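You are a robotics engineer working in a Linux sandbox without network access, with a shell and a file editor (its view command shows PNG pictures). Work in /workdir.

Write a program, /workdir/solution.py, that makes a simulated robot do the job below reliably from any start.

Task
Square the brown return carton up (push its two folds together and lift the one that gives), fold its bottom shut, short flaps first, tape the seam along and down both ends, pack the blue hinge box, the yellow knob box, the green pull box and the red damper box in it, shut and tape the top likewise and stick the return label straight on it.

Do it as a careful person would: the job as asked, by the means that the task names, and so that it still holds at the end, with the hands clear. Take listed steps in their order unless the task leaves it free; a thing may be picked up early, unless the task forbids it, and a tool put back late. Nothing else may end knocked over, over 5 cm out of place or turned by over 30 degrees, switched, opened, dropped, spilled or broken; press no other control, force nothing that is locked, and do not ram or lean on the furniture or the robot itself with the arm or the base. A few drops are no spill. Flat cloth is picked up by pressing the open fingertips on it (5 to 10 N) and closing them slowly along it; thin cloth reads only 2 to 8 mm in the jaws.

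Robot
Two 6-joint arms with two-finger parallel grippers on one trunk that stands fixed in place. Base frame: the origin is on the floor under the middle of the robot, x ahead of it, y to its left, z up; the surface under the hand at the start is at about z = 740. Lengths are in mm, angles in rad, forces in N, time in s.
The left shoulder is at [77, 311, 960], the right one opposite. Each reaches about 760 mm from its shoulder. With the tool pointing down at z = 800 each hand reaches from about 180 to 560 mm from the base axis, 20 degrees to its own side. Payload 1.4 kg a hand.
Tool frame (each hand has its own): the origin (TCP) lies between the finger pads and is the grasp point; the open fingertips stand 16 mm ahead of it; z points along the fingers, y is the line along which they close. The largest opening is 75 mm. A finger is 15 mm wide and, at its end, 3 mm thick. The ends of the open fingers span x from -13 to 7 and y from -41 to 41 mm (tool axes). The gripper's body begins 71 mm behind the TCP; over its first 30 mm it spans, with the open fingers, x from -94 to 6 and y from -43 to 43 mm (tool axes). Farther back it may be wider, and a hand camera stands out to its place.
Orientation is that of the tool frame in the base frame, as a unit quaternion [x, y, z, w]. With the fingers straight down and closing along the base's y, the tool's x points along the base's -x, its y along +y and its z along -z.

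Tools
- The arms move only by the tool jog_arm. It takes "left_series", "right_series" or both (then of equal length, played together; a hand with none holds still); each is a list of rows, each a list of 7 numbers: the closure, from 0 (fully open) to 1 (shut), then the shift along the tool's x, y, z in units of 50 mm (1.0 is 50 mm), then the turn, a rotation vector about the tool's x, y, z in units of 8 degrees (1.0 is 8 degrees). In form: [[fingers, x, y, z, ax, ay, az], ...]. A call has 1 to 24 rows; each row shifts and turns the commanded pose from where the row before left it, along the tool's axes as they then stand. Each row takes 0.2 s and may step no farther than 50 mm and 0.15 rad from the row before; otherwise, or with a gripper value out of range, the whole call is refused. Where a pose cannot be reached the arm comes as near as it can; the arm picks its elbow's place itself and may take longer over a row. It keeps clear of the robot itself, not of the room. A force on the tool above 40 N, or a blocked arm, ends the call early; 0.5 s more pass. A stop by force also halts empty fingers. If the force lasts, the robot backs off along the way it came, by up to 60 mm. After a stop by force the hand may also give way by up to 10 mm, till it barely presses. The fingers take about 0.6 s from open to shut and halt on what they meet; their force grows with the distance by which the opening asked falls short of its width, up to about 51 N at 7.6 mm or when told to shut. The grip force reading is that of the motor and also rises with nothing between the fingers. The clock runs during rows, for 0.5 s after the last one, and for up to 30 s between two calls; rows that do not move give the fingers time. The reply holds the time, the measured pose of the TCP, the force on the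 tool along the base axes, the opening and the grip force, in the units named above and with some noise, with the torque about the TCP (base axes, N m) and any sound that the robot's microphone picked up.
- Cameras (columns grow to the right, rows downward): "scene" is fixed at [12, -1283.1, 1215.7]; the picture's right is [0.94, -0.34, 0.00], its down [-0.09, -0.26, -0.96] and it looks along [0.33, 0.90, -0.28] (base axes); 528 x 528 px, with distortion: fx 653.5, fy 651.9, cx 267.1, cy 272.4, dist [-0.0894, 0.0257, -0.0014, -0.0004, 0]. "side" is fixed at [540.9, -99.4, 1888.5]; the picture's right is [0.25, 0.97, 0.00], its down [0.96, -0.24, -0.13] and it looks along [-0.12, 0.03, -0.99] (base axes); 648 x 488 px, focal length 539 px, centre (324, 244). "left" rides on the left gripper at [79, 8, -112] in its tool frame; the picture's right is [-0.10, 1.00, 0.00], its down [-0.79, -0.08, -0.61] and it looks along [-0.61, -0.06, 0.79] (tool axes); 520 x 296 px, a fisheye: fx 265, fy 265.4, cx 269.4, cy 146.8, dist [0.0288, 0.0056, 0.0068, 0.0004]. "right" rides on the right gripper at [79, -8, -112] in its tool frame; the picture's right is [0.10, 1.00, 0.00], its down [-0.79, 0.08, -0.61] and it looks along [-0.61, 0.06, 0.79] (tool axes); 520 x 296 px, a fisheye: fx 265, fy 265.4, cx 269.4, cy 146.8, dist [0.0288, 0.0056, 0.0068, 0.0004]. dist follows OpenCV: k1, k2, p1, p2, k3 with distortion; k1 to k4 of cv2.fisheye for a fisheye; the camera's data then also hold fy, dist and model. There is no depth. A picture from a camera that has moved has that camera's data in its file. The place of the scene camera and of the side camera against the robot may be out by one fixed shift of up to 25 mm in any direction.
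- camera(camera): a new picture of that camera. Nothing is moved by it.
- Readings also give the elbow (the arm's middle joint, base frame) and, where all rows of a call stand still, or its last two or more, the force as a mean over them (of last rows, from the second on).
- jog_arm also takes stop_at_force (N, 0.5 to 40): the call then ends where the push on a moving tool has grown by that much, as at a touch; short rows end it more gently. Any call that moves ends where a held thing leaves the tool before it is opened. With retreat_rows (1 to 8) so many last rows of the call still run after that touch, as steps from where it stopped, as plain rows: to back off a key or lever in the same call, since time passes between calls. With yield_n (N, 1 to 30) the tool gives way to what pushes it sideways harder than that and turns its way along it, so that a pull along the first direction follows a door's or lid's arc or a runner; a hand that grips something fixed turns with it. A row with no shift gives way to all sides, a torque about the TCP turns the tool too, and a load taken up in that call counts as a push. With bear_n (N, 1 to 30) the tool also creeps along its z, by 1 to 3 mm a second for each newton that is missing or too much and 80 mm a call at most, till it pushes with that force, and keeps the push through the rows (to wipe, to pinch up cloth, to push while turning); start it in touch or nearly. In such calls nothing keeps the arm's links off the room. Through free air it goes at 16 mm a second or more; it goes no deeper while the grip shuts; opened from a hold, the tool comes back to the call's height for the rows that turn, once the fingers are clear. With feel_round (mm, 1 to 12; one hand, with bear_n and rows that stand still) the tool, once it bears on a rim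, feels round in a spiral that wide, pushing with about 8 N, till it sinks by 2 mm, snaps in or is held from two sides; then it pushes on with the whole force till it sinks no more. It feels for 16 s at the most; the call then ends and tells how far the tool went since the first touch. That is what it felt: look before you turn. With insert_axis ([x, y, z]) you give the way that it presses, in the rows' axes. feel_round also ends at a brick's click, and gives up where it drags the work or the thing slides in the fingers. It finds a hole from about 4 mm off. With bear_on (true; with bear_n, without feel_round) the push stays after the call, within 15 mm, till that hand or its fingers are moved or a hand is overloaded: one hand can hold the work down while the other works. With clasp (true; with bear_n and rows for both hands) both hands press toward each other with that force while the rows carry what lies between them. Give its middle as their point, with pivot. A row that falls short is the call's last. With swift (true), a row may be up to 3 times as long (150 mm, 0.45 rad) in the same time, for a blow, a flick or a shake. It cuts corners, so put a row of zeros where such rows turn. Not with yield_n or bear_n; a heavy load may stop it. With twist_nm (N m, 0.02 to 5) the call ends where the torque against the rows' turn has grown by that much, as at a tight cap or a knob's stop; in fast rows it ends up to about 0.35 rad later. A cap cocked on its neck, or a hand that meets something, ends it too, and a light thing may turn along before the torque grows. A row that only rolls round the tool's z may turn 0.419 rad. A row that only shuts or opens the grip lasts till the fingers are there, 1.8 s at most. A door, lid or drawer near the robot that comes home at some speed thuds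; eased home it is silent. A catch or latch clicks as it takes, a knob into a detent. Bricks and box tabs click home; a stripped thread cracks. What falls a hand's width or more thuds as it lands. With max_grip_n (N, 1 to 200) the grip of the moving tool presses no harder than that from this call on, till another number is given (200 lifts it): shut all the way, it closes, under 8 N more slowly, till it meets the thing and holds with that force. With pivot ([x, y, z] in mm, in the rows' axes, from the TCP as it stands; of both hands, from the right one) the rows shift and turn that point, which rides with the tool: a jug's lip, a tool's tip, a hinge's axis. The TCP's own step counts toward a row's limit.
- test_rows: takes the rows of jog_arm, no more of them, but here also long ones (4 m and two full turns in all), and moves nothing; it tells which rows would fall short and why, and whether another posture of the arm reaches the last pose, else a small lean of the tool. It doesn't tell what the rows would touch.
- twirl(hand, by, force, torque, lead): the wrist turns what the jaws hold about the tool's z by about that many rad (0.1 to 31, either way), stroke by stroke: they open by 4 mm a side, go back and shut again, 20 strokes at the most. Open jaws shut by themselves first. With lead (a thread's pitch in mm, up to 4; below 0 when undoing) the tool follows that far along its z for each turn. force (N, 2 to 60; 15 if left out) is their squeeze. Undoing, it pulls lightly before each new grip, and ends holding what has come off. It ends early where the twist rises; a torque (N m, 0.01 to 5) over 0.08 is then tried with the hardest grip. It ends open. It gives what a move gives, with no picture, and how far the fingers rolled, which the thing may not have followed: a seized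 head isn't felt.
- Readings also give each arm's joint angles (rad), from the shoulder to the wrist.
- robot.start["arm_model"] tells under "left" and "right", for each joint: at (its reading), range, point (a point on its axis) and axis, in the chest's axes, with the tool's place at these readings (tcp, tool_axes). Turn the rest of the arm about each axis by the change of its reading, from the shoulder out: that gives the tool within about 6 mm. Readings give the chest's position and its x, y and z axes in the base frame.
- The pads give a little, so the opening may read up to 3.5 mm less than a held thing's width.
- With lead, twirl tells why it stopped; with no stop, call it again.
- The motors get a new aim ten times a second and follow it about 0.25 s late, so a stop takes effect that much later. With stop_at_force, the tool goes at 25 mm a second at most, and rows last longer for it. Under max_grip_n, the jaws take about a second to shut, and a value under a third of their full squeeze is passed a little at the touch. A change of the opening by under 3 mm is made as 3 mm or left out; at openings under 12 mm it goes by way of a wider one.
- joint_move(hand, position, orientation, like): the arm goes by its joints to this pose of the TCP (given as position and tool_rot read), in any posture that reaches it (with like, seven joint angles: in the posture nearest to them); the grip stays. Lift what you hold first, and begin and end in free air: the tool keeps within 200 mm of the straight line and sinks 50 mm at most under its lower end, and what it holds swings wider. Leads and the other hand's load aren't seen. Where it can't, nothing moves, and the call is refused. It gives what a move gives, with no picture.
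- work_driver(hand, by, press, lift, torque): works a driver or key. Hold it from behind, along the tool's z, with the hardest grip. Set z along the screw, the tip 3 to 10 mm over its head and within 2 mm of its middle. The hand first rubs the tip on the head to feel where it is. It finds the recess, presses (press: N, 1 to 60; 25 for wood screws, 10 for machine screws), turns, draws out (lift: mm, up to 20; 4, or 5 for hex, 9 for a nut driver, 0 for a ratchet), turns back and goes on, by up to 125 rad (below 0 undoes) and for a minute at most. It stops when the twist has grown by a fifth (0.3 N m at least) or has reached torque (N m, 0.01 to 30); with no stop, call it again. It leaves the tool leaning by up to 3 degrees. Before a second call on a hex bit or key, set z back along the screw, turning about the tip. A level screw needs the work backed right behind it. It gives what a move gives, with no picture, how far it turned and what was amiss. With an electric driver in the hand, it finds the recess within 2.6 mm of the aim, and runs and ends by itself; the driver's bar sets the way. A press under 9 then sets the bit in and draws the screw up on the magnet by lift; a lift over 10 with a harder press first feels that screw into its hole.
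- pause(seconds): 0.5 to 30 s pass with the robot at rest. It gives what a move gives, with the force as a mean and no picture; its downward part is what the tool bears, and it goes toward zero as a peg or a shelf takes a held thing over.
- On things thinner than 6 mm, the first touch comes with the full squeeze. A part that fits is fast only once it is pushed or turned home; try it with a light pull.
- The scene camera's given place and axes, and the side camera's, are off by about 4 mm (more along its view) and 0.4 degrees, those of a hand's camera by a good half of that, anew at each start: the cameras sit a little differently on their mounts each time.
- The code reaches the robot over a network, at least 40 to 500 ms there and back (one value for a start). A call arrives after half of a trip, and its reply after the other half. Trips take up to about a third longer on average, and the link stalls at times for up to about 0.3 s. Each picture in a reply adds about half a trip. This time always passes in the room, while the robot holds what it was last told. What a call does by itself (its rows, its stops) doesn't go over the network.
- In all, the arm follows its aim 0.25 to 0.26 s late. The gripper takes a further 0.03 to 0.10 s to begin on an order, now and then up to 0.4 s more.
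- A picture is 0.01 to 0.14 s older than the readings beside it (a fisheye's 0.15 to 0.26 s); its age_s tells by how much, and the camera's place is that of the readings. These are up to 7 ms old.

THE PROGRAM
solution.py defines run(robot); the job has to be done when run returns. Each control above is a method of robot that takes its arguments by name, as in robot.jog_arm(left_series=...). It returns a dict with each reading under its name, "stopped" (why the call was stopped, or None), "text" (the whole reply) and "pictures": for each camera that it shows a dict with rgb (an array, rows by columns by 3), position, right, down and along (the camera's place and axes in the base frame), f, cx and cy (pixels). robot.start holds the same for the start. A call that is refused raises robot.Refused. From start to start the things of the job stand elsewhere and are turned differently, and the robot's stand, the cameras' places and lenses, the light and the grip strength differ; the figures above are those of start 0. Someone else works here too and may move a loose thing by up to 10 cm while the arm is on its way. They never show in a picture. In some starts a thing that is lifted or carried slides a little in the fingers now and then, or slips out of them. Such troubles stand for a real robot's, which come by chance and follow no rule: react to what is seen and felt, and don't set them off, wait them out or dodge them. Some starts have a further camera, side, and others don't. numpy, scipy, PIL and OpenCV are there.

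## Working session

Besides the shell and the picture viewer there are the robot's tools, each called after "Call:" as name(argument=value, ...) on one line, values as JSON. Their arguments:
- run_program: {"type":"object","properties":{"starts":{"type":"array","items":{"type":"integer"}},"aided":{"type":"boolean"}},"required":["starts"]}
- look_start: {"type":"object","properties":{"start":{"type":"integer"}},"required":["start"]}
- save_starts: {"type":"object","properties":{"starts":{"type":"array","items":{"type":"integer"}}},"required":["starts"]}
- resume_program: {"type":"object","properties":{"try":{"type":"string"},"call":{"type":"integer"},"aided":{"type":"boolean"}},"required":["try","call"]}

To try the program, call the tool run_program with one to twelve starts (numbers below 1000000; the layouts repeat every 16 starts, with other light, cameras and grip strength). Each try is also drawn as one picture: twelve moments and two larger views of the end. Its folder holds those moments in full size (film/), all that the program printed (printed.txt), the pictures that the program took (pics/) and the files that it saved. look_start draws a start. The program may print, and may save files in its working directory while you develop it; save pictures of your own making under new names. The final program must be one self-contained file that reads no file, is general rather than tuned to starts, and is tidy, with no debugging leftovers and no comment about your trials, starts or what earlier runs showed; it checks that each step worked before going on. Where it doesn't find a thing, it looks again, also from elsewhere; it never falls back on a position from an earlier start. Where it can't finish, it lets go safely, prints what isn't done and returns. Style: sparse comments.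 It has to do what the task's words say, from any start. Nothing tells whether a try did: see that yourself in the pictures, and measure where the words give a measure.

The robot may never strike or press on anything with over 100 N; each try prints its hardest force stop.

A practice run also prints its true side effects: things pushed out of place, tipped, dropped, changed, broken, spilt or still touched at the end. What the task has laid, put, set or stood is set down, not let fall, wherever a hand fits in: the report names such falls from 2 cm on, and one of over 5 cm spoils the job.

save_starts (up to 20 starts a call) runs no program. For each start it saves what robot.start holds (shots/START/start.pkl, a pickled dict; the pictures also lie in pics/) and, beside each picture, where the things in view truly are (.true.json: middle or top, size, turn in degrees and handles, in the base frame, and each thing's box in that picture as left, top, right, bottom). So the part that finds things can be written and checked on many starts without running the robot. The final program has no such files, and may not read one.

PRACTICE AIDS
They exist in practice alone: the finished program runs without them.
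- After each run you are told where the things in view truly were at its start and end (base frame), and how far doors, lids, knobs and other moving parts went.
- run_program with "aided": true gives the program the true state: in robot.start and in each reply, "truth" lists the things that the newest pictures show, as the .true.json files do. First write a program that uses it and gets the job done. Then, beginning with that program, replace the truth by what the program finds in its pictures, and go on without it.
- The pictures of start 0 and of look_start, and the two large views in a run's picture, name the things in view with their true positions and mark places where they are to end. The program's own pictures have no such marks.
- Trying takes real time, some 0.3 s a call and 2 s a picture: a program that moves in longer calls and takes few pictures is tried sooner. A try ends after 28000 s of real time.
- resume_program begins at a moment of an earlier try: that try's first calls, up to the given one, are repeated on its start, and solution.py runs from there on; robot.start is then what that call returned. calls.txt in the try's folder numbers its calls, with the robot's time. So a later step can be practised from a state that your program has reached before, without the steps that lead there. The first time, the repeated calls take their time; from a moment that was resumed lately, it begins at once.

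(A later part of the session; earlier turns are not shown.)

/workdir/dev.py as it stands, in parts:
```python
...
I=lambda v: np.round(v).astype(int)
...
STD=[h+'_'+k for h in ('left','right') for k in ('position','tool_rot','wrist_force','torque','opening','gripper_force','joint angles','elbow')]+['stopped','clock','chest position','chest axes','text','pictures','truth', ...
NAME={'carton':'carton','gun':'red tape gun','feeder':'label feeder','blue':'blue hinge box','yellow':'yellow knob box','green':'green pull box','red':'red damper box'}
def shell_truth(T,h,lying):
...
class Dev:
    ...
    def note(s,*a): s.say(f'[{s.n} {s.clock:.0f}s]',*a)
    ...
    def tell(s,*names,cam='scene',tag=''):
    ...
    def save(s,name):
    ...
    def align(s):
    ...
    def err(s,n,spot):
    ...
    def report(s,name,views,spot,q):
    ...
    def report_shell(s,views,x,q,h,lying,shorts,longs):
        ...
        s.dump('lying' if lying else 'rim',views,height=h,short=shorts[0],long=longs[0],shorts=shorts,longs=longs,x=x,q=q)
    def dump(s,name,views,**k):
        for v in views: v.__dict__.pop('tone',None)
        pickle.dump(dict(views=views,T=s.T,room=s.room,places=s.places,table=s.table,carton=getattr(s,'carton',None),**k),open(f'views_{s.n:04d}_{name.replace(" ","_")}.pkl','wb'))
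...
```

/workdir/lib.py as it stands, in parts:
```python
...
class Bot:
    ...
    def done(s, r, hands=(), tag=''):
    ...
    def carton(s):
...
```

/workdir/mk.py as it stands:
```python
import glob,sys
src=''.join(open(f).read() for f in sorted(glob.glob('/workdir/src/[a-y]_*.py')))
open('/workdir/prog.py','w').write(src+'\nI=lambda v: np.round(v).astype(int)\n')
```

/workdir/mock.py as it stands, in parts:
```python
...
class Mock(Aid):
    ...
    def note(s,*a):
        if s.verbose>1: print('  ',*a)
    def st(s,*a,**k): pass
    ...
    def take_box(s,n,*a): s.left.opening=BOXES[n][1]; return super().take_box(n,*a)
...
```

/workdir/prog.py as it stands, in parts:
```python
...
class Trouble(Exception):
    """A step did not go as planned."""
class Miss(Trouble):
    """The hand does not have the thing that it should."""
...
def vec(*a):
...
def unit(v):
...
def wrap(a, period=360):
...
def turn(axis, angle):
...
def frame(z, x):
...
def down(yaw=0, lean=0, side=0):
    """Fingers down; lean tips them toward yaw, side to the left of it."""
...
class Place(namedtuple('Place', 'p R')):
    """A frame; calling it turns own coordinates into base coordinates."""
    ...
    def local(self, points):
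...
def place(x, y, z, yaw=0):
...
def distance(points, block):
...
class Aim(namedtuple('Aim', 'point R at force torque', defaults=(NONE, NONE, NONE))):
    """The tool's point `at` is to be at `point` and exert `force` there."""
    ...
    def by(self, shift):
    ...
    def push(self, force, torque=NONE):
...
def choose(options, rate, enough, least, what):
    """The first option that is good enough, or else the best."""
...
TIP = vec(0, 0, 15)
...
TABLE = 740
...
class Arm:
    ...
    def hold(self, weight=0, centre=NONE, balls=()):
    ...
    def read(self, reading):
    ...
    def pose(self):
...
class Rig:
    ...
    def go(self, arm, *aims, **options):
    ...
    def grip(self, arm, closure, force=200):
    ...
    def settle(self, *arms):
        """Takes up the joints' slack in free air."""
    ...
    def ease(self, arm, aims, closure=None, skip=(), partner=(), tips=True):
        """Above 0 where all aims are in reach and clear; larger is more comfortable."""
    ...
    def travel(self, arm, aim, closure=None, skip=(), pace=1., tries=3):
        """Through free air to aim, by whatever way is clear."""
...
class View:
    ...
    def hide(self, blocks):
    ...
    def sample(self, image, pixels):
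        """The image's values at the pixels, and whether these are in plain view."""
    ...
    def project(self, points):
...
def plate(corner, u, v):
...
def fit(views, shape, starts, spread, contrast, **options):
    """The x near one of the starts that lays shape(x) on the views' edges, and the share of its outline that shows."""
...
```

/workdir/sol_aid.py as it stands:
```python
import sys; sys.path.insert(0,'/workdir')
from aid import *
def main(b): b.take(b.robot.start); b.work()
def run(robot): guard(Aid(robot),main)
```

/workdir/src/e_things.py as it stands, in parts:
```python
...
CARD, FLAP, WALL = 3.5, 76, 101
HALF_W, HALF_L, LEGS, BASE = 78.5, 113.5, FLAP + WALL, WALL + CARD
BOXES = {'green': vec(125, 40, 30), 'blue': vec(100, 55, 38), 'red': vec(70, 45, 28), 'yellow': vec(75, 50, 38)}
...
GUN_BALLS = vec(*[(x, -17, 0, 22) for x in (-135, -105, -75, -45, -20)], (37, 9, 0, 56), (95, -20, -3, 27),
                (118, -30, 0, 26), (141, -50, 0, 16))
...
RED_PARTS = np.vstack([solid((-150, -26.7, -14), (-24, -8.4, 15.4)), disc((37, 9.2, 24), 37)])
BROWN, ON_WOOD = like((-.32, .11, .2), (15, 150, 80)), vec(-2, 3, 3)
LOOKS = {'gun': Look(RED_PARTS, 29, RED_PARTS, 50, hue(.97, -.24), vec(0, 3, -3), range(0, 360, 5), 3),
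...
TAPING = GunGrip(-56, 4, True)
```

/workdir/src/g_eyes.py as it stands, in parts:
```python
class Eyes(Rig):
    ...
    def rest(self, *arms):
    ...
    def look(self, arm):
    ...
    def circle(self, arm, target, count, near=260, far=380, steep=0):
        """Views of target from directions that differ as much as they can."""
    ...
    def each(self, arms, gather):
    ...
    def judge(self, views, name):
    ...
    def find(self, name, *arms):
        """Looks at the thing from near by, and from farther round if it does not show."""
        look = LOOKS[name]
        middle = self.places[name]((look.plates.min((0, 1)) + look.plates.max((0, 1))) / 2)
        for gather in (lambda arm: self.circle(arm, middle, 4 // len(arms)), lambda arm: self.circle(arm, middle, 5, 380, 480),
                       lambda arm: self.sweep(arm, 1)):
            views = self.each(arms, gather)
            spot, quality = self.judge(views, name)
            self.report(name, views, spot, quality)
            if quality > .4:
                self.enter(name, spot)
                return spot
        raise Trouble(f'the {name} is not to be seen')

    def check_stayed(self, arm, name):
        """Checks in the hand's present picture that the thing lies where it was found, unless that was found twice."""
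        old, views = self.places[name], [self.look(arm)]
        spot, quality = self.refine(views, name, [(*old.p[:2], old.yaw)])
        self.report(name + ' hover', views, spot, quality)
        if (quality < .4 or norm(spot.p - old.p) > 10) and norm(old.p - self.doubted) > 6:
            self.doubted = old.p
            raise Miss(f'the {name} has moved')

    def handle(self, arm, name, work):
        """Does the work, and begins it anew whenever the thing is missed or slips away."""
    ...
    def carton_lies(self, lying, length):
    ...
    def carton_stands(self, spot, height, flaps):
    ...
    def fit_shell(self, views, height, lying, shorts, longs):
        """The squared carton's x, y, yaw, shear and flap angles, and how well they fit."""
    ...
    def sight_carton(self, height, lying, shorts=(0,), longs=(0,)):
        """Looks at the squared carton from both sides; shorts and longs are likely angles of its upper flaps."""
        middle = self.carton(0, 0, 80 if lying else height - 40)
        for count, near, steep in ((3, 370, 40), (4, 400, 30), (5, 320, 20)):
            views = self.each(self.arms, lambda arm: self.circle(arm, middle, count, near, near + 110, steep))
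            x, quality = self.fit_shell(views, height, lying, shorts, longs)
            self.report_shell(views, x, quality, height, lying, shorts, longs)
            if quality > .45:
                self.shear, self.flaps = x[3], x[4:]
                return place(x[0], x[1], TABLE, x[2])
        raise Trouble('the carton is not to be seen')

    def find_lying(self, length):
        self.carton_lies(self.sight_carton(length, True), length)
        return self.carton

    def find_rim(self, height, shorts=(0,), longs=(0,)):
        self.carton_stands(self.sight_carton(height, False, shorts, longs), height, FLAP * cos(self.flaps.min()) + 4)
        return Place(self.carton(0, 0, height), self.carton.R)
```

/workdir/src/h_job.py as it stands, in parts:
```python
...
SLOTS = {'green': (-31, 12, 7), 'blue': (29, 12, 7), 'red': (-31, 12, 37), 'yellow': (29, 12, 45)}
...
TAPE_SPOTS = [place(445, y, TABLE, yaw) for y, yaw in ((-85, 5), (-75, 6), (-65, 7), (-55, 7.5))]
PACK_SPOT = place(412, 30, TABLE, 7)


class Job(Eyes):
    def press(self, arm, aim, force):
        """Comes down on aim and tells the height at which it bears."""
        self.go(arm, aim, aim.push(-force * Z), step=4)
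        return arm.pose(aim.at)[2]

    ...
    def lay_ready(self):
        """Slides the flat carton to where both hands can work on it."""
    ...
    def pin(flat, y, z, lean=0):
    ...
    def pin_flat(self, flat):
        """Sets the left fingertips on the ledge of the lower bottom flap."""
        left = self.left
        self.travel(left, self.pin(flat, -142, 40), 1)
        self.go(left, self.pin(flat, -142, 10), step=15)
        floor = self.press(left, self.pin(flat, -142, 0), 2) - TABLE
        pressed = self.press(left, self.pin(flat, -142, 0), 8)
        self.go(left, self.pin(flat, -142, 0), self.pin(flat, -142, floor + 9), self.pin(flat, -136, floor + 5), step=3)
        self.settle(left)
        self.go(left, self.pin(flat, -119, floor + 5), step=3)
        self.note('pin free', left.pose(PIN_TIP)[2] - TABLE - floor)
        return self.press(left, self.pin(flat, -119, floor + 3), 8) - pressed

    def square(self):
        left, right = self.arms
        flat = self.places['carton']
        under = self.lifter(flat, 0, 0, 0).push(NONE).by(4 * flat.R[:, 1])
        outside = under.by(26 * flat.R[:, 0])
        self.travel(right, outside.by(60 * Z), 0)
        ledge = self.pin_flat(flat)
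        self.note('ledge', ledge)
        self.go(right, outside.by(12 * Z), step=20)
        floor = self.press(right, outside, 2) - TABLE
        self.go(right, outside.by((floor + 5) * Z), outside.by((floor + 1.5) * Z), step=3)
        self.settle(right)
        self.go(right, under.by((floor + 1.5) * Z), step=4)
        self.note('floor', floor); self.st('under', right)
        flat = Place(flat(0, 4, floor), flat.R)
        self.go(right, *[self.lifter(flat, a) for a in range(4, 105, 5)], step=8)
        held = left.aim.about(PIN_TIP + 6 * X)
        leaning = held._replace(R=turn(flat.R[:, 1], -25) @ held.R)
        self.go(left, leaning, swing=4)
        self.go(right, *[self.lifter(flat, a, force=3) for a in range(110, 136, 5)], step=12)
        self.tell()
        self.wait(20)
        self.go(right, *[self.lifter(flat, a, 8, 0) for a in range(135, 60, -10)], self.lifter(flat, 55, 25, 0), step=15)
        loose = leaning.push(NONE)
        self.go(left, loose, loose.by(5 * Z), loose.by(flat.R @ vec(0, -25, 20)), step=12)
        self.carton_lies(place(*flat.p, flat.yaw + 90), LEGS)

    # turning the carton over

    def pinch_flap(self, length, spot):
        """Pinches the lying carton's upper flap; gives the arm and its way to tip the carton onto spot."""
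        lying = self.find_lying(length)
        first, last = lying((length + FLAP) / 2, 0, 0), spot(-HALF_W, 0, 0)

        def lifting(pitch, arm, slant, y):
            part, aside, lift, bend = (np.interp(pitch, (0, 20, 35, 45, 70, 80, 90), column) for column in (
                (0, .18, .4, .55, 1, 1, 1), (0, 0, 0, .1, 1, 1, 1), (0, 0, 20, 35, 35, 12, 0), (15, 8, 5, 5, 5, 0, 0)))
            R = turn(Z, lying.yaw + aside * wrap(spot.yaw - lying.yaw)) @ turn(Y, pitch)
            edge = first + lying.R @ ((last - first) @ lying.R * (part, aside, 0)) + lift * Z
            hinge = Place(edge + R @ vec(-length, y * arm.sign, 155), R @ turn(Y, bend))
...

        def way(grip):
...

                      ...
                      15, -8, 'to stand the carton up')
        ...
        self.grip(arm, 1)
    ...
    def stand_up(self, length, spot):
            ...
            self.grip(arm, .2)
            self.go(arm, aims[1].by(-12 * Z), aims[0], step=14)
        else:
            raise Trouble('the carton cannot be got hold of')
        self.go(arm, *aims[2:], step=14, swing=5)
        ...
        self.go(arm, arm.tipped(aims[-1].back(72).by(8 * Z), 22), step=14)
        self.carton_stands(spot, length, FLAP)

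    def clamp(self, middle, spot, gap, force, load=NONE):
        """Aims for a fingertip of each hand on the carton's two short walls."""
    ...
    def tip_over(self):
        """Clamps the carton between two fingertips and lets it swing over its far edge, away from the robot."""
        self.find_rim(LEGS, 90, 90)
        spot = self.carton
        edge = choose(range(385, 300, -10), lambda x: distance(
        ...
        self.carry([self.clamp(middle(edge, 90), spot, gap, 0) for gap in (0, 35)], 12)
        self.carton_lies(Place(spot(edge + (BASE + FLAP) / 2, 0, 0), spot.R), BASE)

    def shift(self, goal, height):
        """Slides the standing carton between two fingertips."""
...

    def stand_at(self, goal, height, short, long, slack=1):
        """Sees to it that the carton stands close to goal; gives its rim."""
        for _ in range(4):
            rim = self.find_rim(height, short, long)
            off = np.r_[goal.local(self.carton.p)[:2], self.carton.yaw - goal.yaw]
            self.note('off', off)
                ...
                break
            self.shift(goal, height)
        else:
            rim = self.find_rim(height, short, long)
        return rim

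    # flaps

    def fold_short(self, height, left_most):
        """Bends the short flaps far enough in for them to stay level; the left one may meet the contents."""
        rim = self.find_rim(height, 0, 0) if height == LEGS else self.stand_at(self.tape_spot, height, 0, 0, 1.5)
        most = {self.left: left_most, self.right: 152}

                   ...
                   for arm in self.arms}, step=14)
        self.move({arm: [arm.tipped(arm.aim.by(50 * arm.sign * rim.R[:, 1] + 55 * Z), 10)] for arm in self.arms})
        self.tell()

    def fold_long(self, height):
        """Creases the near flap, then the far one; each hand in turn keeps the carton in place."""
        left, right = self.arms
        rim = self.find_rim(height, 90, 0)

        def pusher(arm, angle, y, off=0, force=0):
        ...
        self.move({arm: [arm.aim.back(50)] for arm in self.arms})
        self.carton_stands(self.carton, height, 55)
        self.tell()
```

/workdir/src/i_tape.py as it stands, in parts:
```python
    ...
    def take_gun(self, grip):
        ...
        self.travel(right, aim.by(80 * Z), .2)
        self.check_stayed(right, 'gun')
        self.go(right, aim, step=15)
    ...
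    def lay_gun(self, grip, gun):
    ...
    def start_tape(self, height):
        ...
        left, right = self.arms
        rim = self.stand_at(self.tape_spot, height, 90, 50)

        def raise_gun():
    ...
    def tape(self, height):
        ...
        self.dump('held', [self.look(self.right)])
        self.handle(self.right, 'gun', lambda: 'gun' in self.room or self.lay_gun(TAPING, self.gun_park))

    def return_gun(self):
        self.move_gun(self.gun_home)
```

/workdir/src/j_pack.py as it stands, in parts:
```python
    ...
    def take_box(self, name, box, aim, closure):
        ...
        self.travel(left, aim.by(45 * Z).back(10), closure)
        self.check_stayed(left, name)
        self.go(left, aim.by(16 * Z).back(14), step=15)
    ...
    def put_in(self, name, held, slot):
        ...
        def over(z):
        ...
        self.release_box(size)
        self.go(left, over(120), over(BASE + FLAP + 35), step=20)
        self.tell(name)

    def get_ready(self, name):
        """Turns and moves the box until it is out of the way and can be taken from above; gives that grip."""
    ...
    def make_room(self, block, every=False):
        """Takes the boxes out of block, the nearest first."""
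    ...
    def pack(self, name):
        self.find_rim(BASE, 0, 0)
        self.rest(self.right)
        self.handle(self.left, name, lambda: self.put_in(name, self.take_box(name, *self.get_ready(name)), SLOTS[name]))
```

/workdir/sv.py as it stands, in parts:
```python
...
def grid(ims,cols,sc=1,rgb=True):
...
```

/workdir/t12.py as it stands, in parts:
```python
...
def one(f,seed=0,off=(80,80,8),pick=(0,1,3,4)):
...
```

View /workdir/v/a.png

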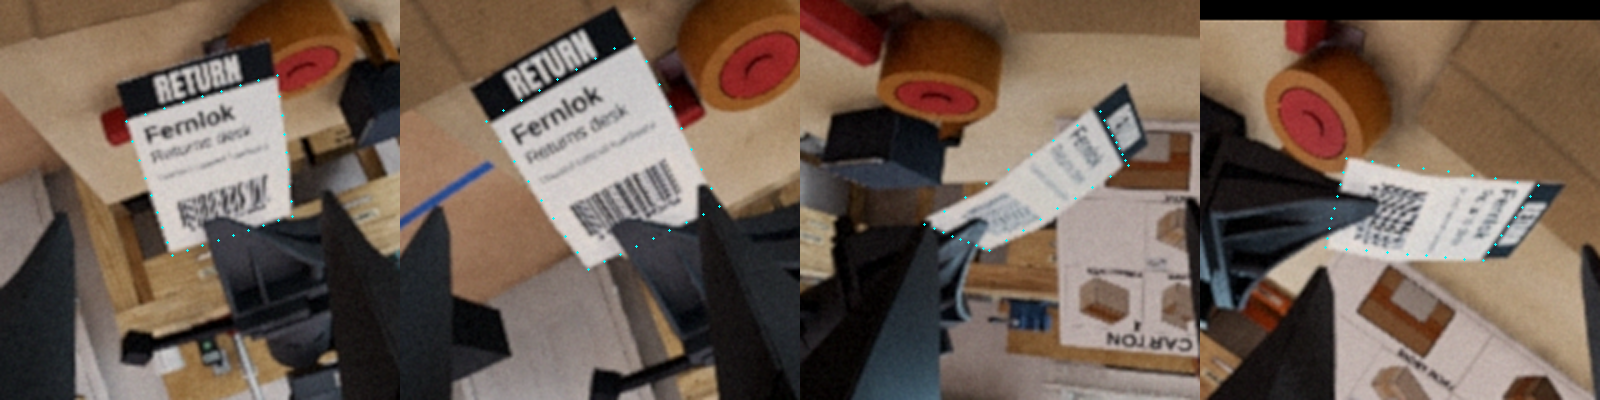

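```bash
cd /workdir && rm -f v/a.png; cat > t13.py <<'E'
from t12 import *
ims=[]
for f in ('runs/084_start30/views_0497_rim.pkl','runs/083_start26/views_0594_rim.pkl','runs/083_start30/views_0605_rim.pkl'):
    r=one(f,pick=range(6)); f,e,q,_,x,V,h,lying,t=r
    top=place(t[0],t[1],TABLE+h+CARD,t[2])
    for v in V:
        col=[]
        for n,o,d,L in ((-Y,vec(0,-HALF_L,-80),Z,80),(Z,vec(0,-HALF_L,0),Y,227),(Y,vec(0,HALF_L,0),-Z,80)):
            G=top(o+np.arange(0,L,2)[:,None,None]*d+np.arange(-70,71,2)[:,None]*X)
            c=unit(v.eye.p-G.mean((0,1)))@top.R@n
            T,seen=v.sample(v.tone,v.project(G)); seen=seen&(c>.2)
            if seen[:,[5,65]].any() and '084' in f:
                ref=np.median(T[:,[3,8,62,67]][seen[:,[3,8,62,67]]],0); k=slice(25,None) if n[1]<0 else slice(0,15) if n[1]>0 else slice(None)
                print(n,round(c,2),I(ref*100),I((np.median(T[k,30:40][seen[k,30:40]],0)-ref)*100) if seen[k,30:40].any() else '')
            col.append(np.nan_to_num(sv.sample(v,G))*seen[...,None])
        ims.append(np.vstack(col))
sv.grid(ims,18,1.2)
E
python3 t13.py
```

```text
[0. 1. 0.] 0.95 [447  24  33] [-25  26  55]
[0. 0. 1.] 0.7 [478  22  29] [-11  17  25]
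[0. 1. 0.] 0.37 [452  22  31] [-21  25  55]
[0. 0. 1.] 0.67 [503  18  26] [-15  17  25]
[0. 0. 1.] 0.3 [508  16  23] [-3 12 19]
```

View /workdir/v/a.png

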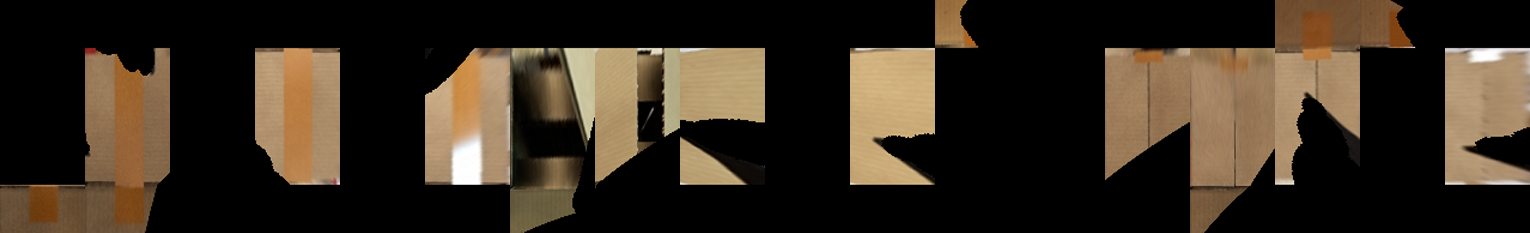

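```bash
cd /workdir && python3 - <<'E'
def sub(p,*pairs):
    s=open(p).read()
    for a,b in zip(pairs[::2],pairs[1::2]):
        assert s.count(a)==1,(p,a,s.count(a)); s=s.replace(a,b)
    open(p,'w').write(s)
sub('src/e_things.py',"BROWN, ON_WOOD =","LABEL_WHITE = plate((-38, -57, 0), 76 * X, 95.6 * Y)[None]\nBROWN, ON_WOOD =")
sub('src/g_eyes.py',
'''            views = self.each(arms, gather)
            spot, quality = self.judge(views, name)
            self.report(name, views, spot, quality)''','''            self.views = self.each(arms, gather)
            spot, quality = self.judge(self.views, name)
            self.report(name, self.views, spot, quality)''',
'''    def check_stayed(self, arm, name):
        """Checks in the hand's present picture that the thing lies where it was found, unless that was found twice."""
        old, views = self.places[name], [self.look(arm)]''','''    def check_stayed(self, name, *arms):
        """Checks in the hands' present pictures that the thing lies where it was found, unless that was found twice."""
        old, views = self.places[name], [self.look(arm) for arm in arms]''',
'''            views = self.each(self.arms, lambda arm: self.circle(arm, middle, count, near, near + 110, steep))
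            x, quality = self.fit_shell(views, height, lying, shorts, longs)
            self.report_shell(views, x, quality, height, lying, shorts, longs)''','''            self.views = self.each(self.arms, lambda arm: self.circle(arm, middle, count, near, near + 110, steep))
            x, quality = self.fit_shell(self.views, height, lying, shorts, longs)
            self.report_shell(self.views, x, quality, height, lying, shorts, longs)''',
'''        self.carton_lies(self.sight_carton(length, True), length)
        return self.carton
''','''        self.carton_lies(self.sight_carton(length, True), length)
''',
'''        return Place(self.carton(0, 0, height), self.carton.R)
''','''
    def rim(self, height):
        return Place(self.carton(0, 0, height), self.carton.R)

    def tape_shown(self, height):
        """The share of the seam and of either end on which the last views show tape."""
        top, shares = self.rim(height + CARD), []
        for normal, start, end in ((Z, -105 * Y, 105 * Y), *[(s * Y, vec(0, s * HALF_L, -10), vec(0, s * HALF_L, -36)) for s in (-1, 1)]):
            points = top(np.linspace(start, end, 20)[:, None] + np.outer((-58, -8, 8, 58), X))
            shown, covered = np.zeros((2, len(points)), bool)
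            for view in self.views:
                tone, seen = view.sample(view.tone, view.project(points))
                orange, seen = tone @ (0, 1, 1), seen.all(1) & (unit(view.eye.p - points[:, 0]) @ top.R @ normal > .25)
                shown |= seen
                covered |= seen & (orange[:, 1:3].min(1) - orange[:, ::3].mean(1) > .14)
            shares.append((covered | ~shown).mean())
        self.note('tape', I(100 * vec(*shares)))
        return min(shares)

    def find_label(self, views, spot, droop=0):
        """The label's middle and heading near spot, or None."""
        def shape(x):
            return Place(vec(x[0], x[1], x[3]), turn(Z, x[2]) @ turn(X, -x[4]) @ turn(Y, x[5]))(LABEL_WHITE)

        for view in views:
            view.hide([])
        x, quality = fit(views, shape, [(*spot.p[:2], spot.yaw, spot.p[2], droop, 0)],
                         (20, 20, 9, *((6, 6, 3) if droop else (1.5, .5, .5))), vec(2, -1, -2))
        self.report_label(views, x, quality)
        return place(x[0], x[1], x[3], x[2]) if quality > .4 else None
''')
sub('src/h_job.py',
'''    def press(self, arm, aim, force):''','''    def achieve(self, work, done, lack):
        for _ in range(3):
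            work()
            if done():
                return
        raise Trouble(lack)

    def press(self, arm, aim, force):''',
'''        left = self.left
        self.travel(left, self.pin(flat, -142, 40), 1)
''','''        left = self.left
        self.travel(left, self.pin(flat, -142, 40), 1)
        self.check_stayed('carton', *self.arms)
''',
'''    def square(self):
        left, right = self.arms
''','''    def square(self):
        left, right = self.arms
        self.lay_ready()
''',
'''        self.carton_lies(place(*flat.p, flat.yaw + 90), LEGS)
''','''        self.carton_lies(place(*flat.p, flat.yaw + 90), LEGS)
        self.find_lying(LEGS)
''',
"        lying = self.find_lying(length)\n","        lying = self.carton\n",
'''            self.go(arm, aims[1].by(-12 * Z), aims[0], step=14)
''','''            self.go(arm, aims[1].by(-12 * Z), aims[0], step=14)
            self.find_lying(length)
''',
'''        self.carton_stands(spot, length, FLAP)
''','''        self.carton_stands(spot, length, FLAP)
        self.find_rim(length)
''',
'''        self.find_rim(LEGS, 90, 90)
        spot = self.carton''','''        self.find_rim(LEGS, *SHUT)
        spot = self.carton''',
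'''spot.R), BASE)
''','''spot.R), BASE)
        self.find_lying(BASE)
''',
'''    def stand_at(self, goal, height, short, long, slack=1):
        """Sees to it that the carton stands close to goal; gives its rim."""
        for _ in range(4):
            rim = self.find_rim(height, short, long)
            off''','''    def stand_at(self, goal, height, slack=1):
        """Sees to it that the carton stands close to goal."""
        for _ in range(4):
            off''',
'''            self.shift(goal, height)
        else:
            rim = self.find_rim(height, short, long)
        return rim
''','''            self.shift(goal, height)
            self.find_rim(height, [self.flaps[1::2].mean()], [self.flaps[::2].mean()])
''',
'''    def fold_short(self, height, left_most):''','''    def fold_short(self, height):''',
'''        rim = self.find_rim(height, 0, 0) if height == LEGS else self.stand_at(self.tape_spot, height, 0, 0, 1.5)
        most = {self.left: left_most, self.right: 152}''','''        self.stand_at(self.tape_spot, height, 3 if height == LEGS else 1.5)
        rim, most = self.rim(height), {self.left: 152 if height == LEGS else 100, self.right: 152}''',
'''10)] for arm in self.arms})
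        self.tell()
''','''10)] for arm in self.arms})
        self.tell()
        self.find_rim(height, (90, 60, 0))
''',
"        rim = self.find_rim(height, 90, 0)\n","        rim = self.rim(height)\n",
'''        self.carton_stands(self.carton, height, 55)
        self.tell()
''','''        self.carton_stands(self.carton, height, 55)
        self.tell()
        self.find_rim(height, (90,), (52, 10))
''',
"PACK_SPOT = place(412, 30, TABLE, 7)\n","PACK_SPOT = place(412, 30, TABLE, 7)\nSHUT = (90,), (90,)\n")
sub('src/i_tape.py',"self.check_stayed(right, 'gun')","self.check_stayed('gun', right)",
"        rim = self.stand_at(self.tape_spot, height, 90, 50)\n","        self.stand_at(self.tape_spot, height)\n        rim = self.rim(height)\n",
'''self.lay_gun(TAPING, self.gun_park))
''','''self.lay_gun(TAPING, self.gun_park))
        self.find_rim(height, *SHUT)
''')
sub('src/j_pack.py',"self.check_stayed(left, name)","self.check_stayed(name, left)",
'''        self.find_rim(BASE, 0, 0)
        self.rest(self.right)
        self.handle(self.left, name, lambda: self.put_in(name, self.take_box(name, *self.get_ready(name)), SLOTS[name]))
''','''        self.stand_at(PACK_SPOT, BASE, 2.5)
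        self.rest(self.right)
        self.handle(self.left, name, lambda: self.put_in(name, self.take_box(name, *self.get_ready(name)), SLOTS[name]))
        self.find_rim(BASE)
''',
'''        self.go(left, over(120), over(BASE + FLAP + 35), step=20)
''','''        self.go(left, over(120), step=20)
        self.dump('inside', [self.look(left)], box=name)
        self.go(left, over(BASE + FLAP + 35), step=20)
''')
sub('dev.py',"    def dump(s,",'''    def report_label(s,views,x,q):
        s.note('label',I(x),'err',s.err('label',place(x[0],x[1],0,x[2])),f'q{q*100:.0f}'); s.dump('label',views,x=x)
    def dump(s,''',"'feeder':'label feeder',","'feeder':'label feeder','label':'return label',")
E
cat > src/k_label.py <<'E'

    # the label

    @staticmethod
    def label_grip(label, slant, pitch=33, y=-42, z=0):
        return Aim(label(0, y, z), label.R @ turn(X, -pitch) @ turn(Z, 90 + slant) @ frame(X, Y), TIP)

    def peeling(self, label, slant, pitch):
        return [self.label_grip(label, slant, pitch, y, z) for y, z in ((-80, 3), (-42, 3), (-52, 10), (-75, 30), (-100, 95))]

    def laying(self, label, slant):
        return [self.label_grip(label, slant, 33, y, z) for y, z in ((-28, 90), (-15, 70), (-22, 55), (-30, 40), (-36, 22), (-39, 7))]

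    @staticmethod
    def label_place(carton):
        return Place(carton(-33, 0, BASE + CARD), carton.R)

    @staticmethod
    def fed_label(feeder):
        return Place(feeder(0, -26, 75), feeder.R)

    def last_stand(self):
        """Slides the shut carton to where it is clear of the gun's place and the label can be laid."""
        right, label, balls = self.right, self.fed_label(self.places['feeder']), self.gun_home(GUN_BALLS[:, :3])
        self.peel = choose(sorted(product(range(-30, 51, 10), (25, 30, 35, 40)), key=lambda grip: abs(grip[0]) + 2 * grip[1]), lambda grip: self.ease(
            right, self.peeling(label, *grip), .6, ['feeder', 'gun', 'carton'], tips=False), 10, -5, 'to take the label')

        def rate(spot):
            block = spot.block((-HALF_W, -HALF_L, 0), (HALF_W, HALF_L, BASE))
            return min((distance(balls, block) - GUN_BALLS[:, 3]).min() - 35, distance(label.p, block) - 150,
                       self.ease(right, self.laying(self.label_place(spot), self.peel[0]), 1, ['carton', 'gun']))

        spots = [place(430, y, TABLE, yaw) for yaw in (0, -10, -20) for y in range(-60, 161, 20)]
        spot = choose([self.carton, *spots], rate, 12, -20, 'for the carton')
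        self.note('last stand', self.peel, I(spot.p), round(spot.yaw))
        self.stand_at(spot, BASE)

    def take_label(self):
        right = self.right
        feeder = self.find('feeder', right)
        label = self.find_label(self.views, self.fed_label(feeder))
        if label is None:
            raise Trouble('there is no label on the feeder')
        slant = self.peel[0]
        pitch = choose(range(25, 46, 5), lambda pitch: self.ease(right, self.peeling(label, slant, pitch), .6, ['feeder'], tips=False),
                       10, -10, 'to take the label')
        aims = self.peeling(label, slant, pitch)
        self.travel(right, aims[0], .6)
        self.check_stayed('feeder', right)
        self.settle(right)
        self.go(right, aims[1], step=10)
        self.grip(right, 1)
        self.go(right, *aims[2:], step=8)
        hanging = Place(aims[-1].point, label.R @ turn(X, -pitch - 14))
        right.hold(balls=[(*right.pose.local(hanging(x, y, 0)), 20) for x, y in product((-22, 22), (10, 45, 85))])

    def lay_label(self):
        """Holds the label over its place, straightens it by the other hand's camera and lays it on, far end first."""
        left, right = self.arms
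        spot, slant = self.label_place(self.carton), self.peel[0]
        self.travel(right, self.laying(spot, slant)[0], pace=.6)
        self.settle(right)
        right.hold()
        self.room['label'] = [spot.block((-45, -50, 0), (45, 60, 105))]
        label = self.find_label(self.circle(left, spot(0, 0, 60), 4, 230, 320, 15), Place(spot(0, 0, 62), spot.R), 42)
        del self.room['label']
        if label is None:
            raise Miss('the label was missed')
        change = turn(Z, wrap(spot.yaw - label.yaw))
        aims = self.laying(Place(spot.p + change @ (spot.p - label.p) * (1, 1, 0), change @ spot.R), slant)
        self.go(right, aims[0], step=4, swing=1)
        self.settle(right)
        self.go(right, *aims[1:], step=6)
        self.tell('return label')
        tack = self.dabs(spot, [15], 1)[0]
        self.travel(left, tack.by(40 * Z), 1)
        self.go(left, tack.by(8 * Z), step=15)
        self.press(left, tack, 6)
        self.grip(right, .85)
        self.go(right, *[aims[-1].by(spot.R @ vec(0, y, z)) for y, z in ((-23, 3), (-41, 13), (-50, 45))], step=5)
        self.go(left, tack, tack.by(12 * Z), step=8)
        self.tell('return label')

    def dabs(self, label, places, closure):
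        """Aims for the left fingertips, side by side, at places along the label."""
        def way(lean):
            return [Aim(label(0, y, 0), label.R @ down(-90, lean), vec(4, 0, 16)) for y in places]

        return way(choose((25, 35, 15, 45), lambda lean: self.ease(self.left, way(lean), closure, ['carton']), 12, -5, 'to press the label'))

    def stick_label(self):
        left, right = self.arms
        self.handle(right, 'feeder', lambda: (self.take_label(), self.lay_label()))
        self.rest(right)
        spot = self.label_place(self.carton)
        dabs = self.dabs(spot, range(48, -49, -12), .4)
        self.travel(left, dabs[0].by(20 * Z), .4)
        self.go(left, *[aim for dab in dabs for aim in (dab.by(8 * Z), dab, dab.push(-11 * Z), dab, dab.by(8 * Z))], dabs[-1].by(40 * Z))
        self.find_rim(BASE, *SHUT)
        spot = self.label_place(self.carton)
        label = self.find_label(self.views, spot)
        self.tell('return label')
        if label is None or abs(wrap(label.yaw - spot.yaw)) > 6:
            raise Trouble('the label does not lie straight')
E
cat > src/m_work.py <<'E'

    # the whole job

    def square_up(self):
        self.handle(self.left, 'carton', self.square)
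        if abs(self.shear) > 12:
            raise Trouble('the carton springs back')

    def shut_short(self, height):
        self.achieve(lambda: self.fold_short(height), lambda: True, 'the short flaps spring back')

    def shut_long(self, height):
        self.achieve(lambda: self.fold_long(height), lambda: True, 'the long flaps spring back')

    def seal(self, height):
        self.achieve(lambda: self.tape(height), lambda: self.tape_shown(height) > -.7, 'the tape does not hold')

    def clear_packing_spot(self):
        self.make_room(PACK_SPOT.block((-100, -130, 0), (100, 170, 1)), True)

    def steps(self):
        return [('survey', self.survey), ('parked', self.park_gun), ('square', self.square_up),
                ('stood', lambda: self.stand_up(LEGS, self.tape_spot)), ('short', lambda: self.shut_short(LEGS)),
                ('long', lambda: self.shut_long(LEGS)), ('taped', lambda: self.seal(LEGS)), ('cleared', self.clear_packing_spot),
                ('tipped', self.tip_over), ('open', lambda: self.stand_up(BASE, PACK_SPOT)),
                *[(name, lambda name=name: self.pack(name)) for name in BOXES],
                ('short2', lambda: self.shut_short(BASE)), ('long2', lambda: self.shut_long(BASE)),
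                ('taped2', lambda: self.seal(BASE)), ('freed', self.last_stand), ('gun', self.return_gun),
                ('label', self.stick_label), ('rest', lambda: self.rest(*self.arms))]
E
cat > aid.py <<'E'
from dev import *
class Aid(Dev,Job):
    def work(s,first='survey',last=None):
        S=s.steps(); names=[n for n,_ in S]
        for n,f in S[names.index(first):names.index(last)+1 if last else None]:
            f()
            if n=='survey': s.align()
            s.save(n)
E
python3 - <<'E'
p='/workdir/mock.py'; s=open(p).read()
a=s.index("    def find_lying"); b=s.index("    def pinch_flap")
s=s[:a]+'''    def sight_carton(s,h,lying,shorts=(0,),longs=(0,)): s.rest(*s.arms); s.shear=0; s.flaps=vec(longs[0],shorts[0],longs[0],shorts[0]); s.views=[]; return s.carton
    def find_label(s,v,spot,droop=0): return spot
'''+s[b:]
open(p,'w').write(s)
E
python3 mk.py && ./mm parked rest 14 9 4 0
```

```text
layout 14
layout 9
layout 4
layout 0
```

```bash
cd /workdir && sed -i "s/        if s.verbose>1: print('  ',\*a)/        if s.verbose>1 or a[0] in os.environ.get('N','').split(','): print('  ',*a)/" mock.py && N="last stand" ./mm parked rest 0 1 2 3 4 5 6 7 8 9 10 11 12 13 14 15
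```

```text
layout 0
 last stand (0, 25) [445 -85 740] 5
layout 1
 take_box:1607 l/reach -1 [13 74 22 87 110 97]
 last stand (0, 25) [430 -20 740] 0
layout 2
 last stand (0, 25) [430 -20 740] 0
layout 3
 last stand (0, 25) [430 80 740] 0
layout 4
 last stand (10, 25) [430 120 740] 0
layout 5
 put_in:1686 l/reach -2 [-41 39 52 86 92 42]
 put_in:1696 l/reach -2 [-41 39 52 86 92 42]
 put_in:1686 l/reach -2 [-41 39 52 85 92 42]
 put_in:1696 l/reach -2 [-41 39 52 85 92 42]
 last stand (0, 25) [430 20 740] 0
layout 6
 take_box:1607 l/reach -2 [1 75 22 81 120 84]
 last stand (0, 25) [430 120 740] 0
layout 7
 last stand (-10, 25) [430 -20 740] 0
layout 8
 put_in:1686 l/reach -1 [-42 40 52 86 93 42]
 put_in:1696 l/reach -1 [-42 40 52 86 93 42]
 put_in:1686 l/reach -1 [-42 39 52 85 93 42]
 put_in:1696 l/reach -1 [-42 39 52 85 93 42]
 last stand (0, 25) [430 -60 740] 0
layout 9
 last stand (30, 35) [430 100 740] -10
layout 10
 last stand (0, 25) [445 -85 740] 5
 stick_label:1834 l/reach -9 [-49 69 14 77 105 33]
 sight_carton:47 l/reach -5 [-45 65 19 76 104 32]
layout 11
 pin_flat:1228 l/robot -2 8
 pin_flat:1229 l/robot -2 8
 pin_flat:1230 l/robot -2 8
 square:1261 l/robot -2 33
 last stand (0, 25) [430 80 740] 0
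layout 12
 last stand (0, 25) [430 20 740] 0
layout 13
 last stand (0, 25) [430 -40 740] 0
layout 14
 last stand (0, 25) [430 -40 740] 0
layout 15
 fold_long:1404 l/reach -1 [-22 54 22 76 133 51]
 fold_long:1432 l/reach -9 [-25 57 14 83 128 51]
 sight_carton:47 l/reach -3 [-21 53 20 82 126 48]
 last stand (0, 25) [430 40 740] 0
```

```bash
cd /workdir && python3 - <<'E'
p='src/k_label.py'; s=open(p).read()
s=s.replace("for y in range(-60, 161, 20)]","for y in range(-20, 161, 20)]").replace("choose([self.carton, *spots], rate","choose(spots, rate")
open(p,'w').write(s)
E
cat > ed.py <<'E'
def sub(p,*pairs):
    p='/workdir/'+p; s=open(p).read()
    for a,b in zip(pairs[::2],pairs[1::2]):
        assert s.count(a)==1,(p,a,s.count(a)); s=s.replace(a,b)
    open(p,'w').write(s)
E
python3 mk.py && ./mm freed rest 10 0; cp sol_aid.py solution.py
```

```text
layout 10
Traceback (most recent call last):
 File "/workdir/mock.py", line 57, in <module>
 try: m.work(sys.argv[1],sys.argv[2])
 ~~~~~~^^^^^^^^^^^^^^^^^^^^^^^^^
 File "/workdir/aid.py", line 6, in work
 f()
 ~^^
 File "/workdir/prog.py", line 1760, in last_stand
 right, label, balls = self.right, self.fed_label(self.places['feeder']), self.gun_home(GUN_BALLS[:, :3])
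 ^^^^^^^^^^^^^
AttributeError: 'Mock' object has no attribute 'gun_home'. Did you mean: 'gun_room'?
layout 0
Traceback (most recent call last):
 File "/workdir/mock.py", line 57, in <module>
 try: m.work(sys.argv[1],sys.argv[2])
 ~~~~~~^^^^^^^^^^^^^^^^^^^^^^^^^
 File "/workdir/aid.py", line 6, in work
 f()
 ~^^
 File "/workdir/prog.py", line 1760, in last_stand
 right, label, balls = self.right, self.fed_label(self.places['feeder']), self.gun_home(GUN_BALLS[:, :3])
 ^^^^^^^^^^^^^
AttributeError: 'Mock' object has no attribute 'gun_home'. Did you mean: 'gun_room'?
```

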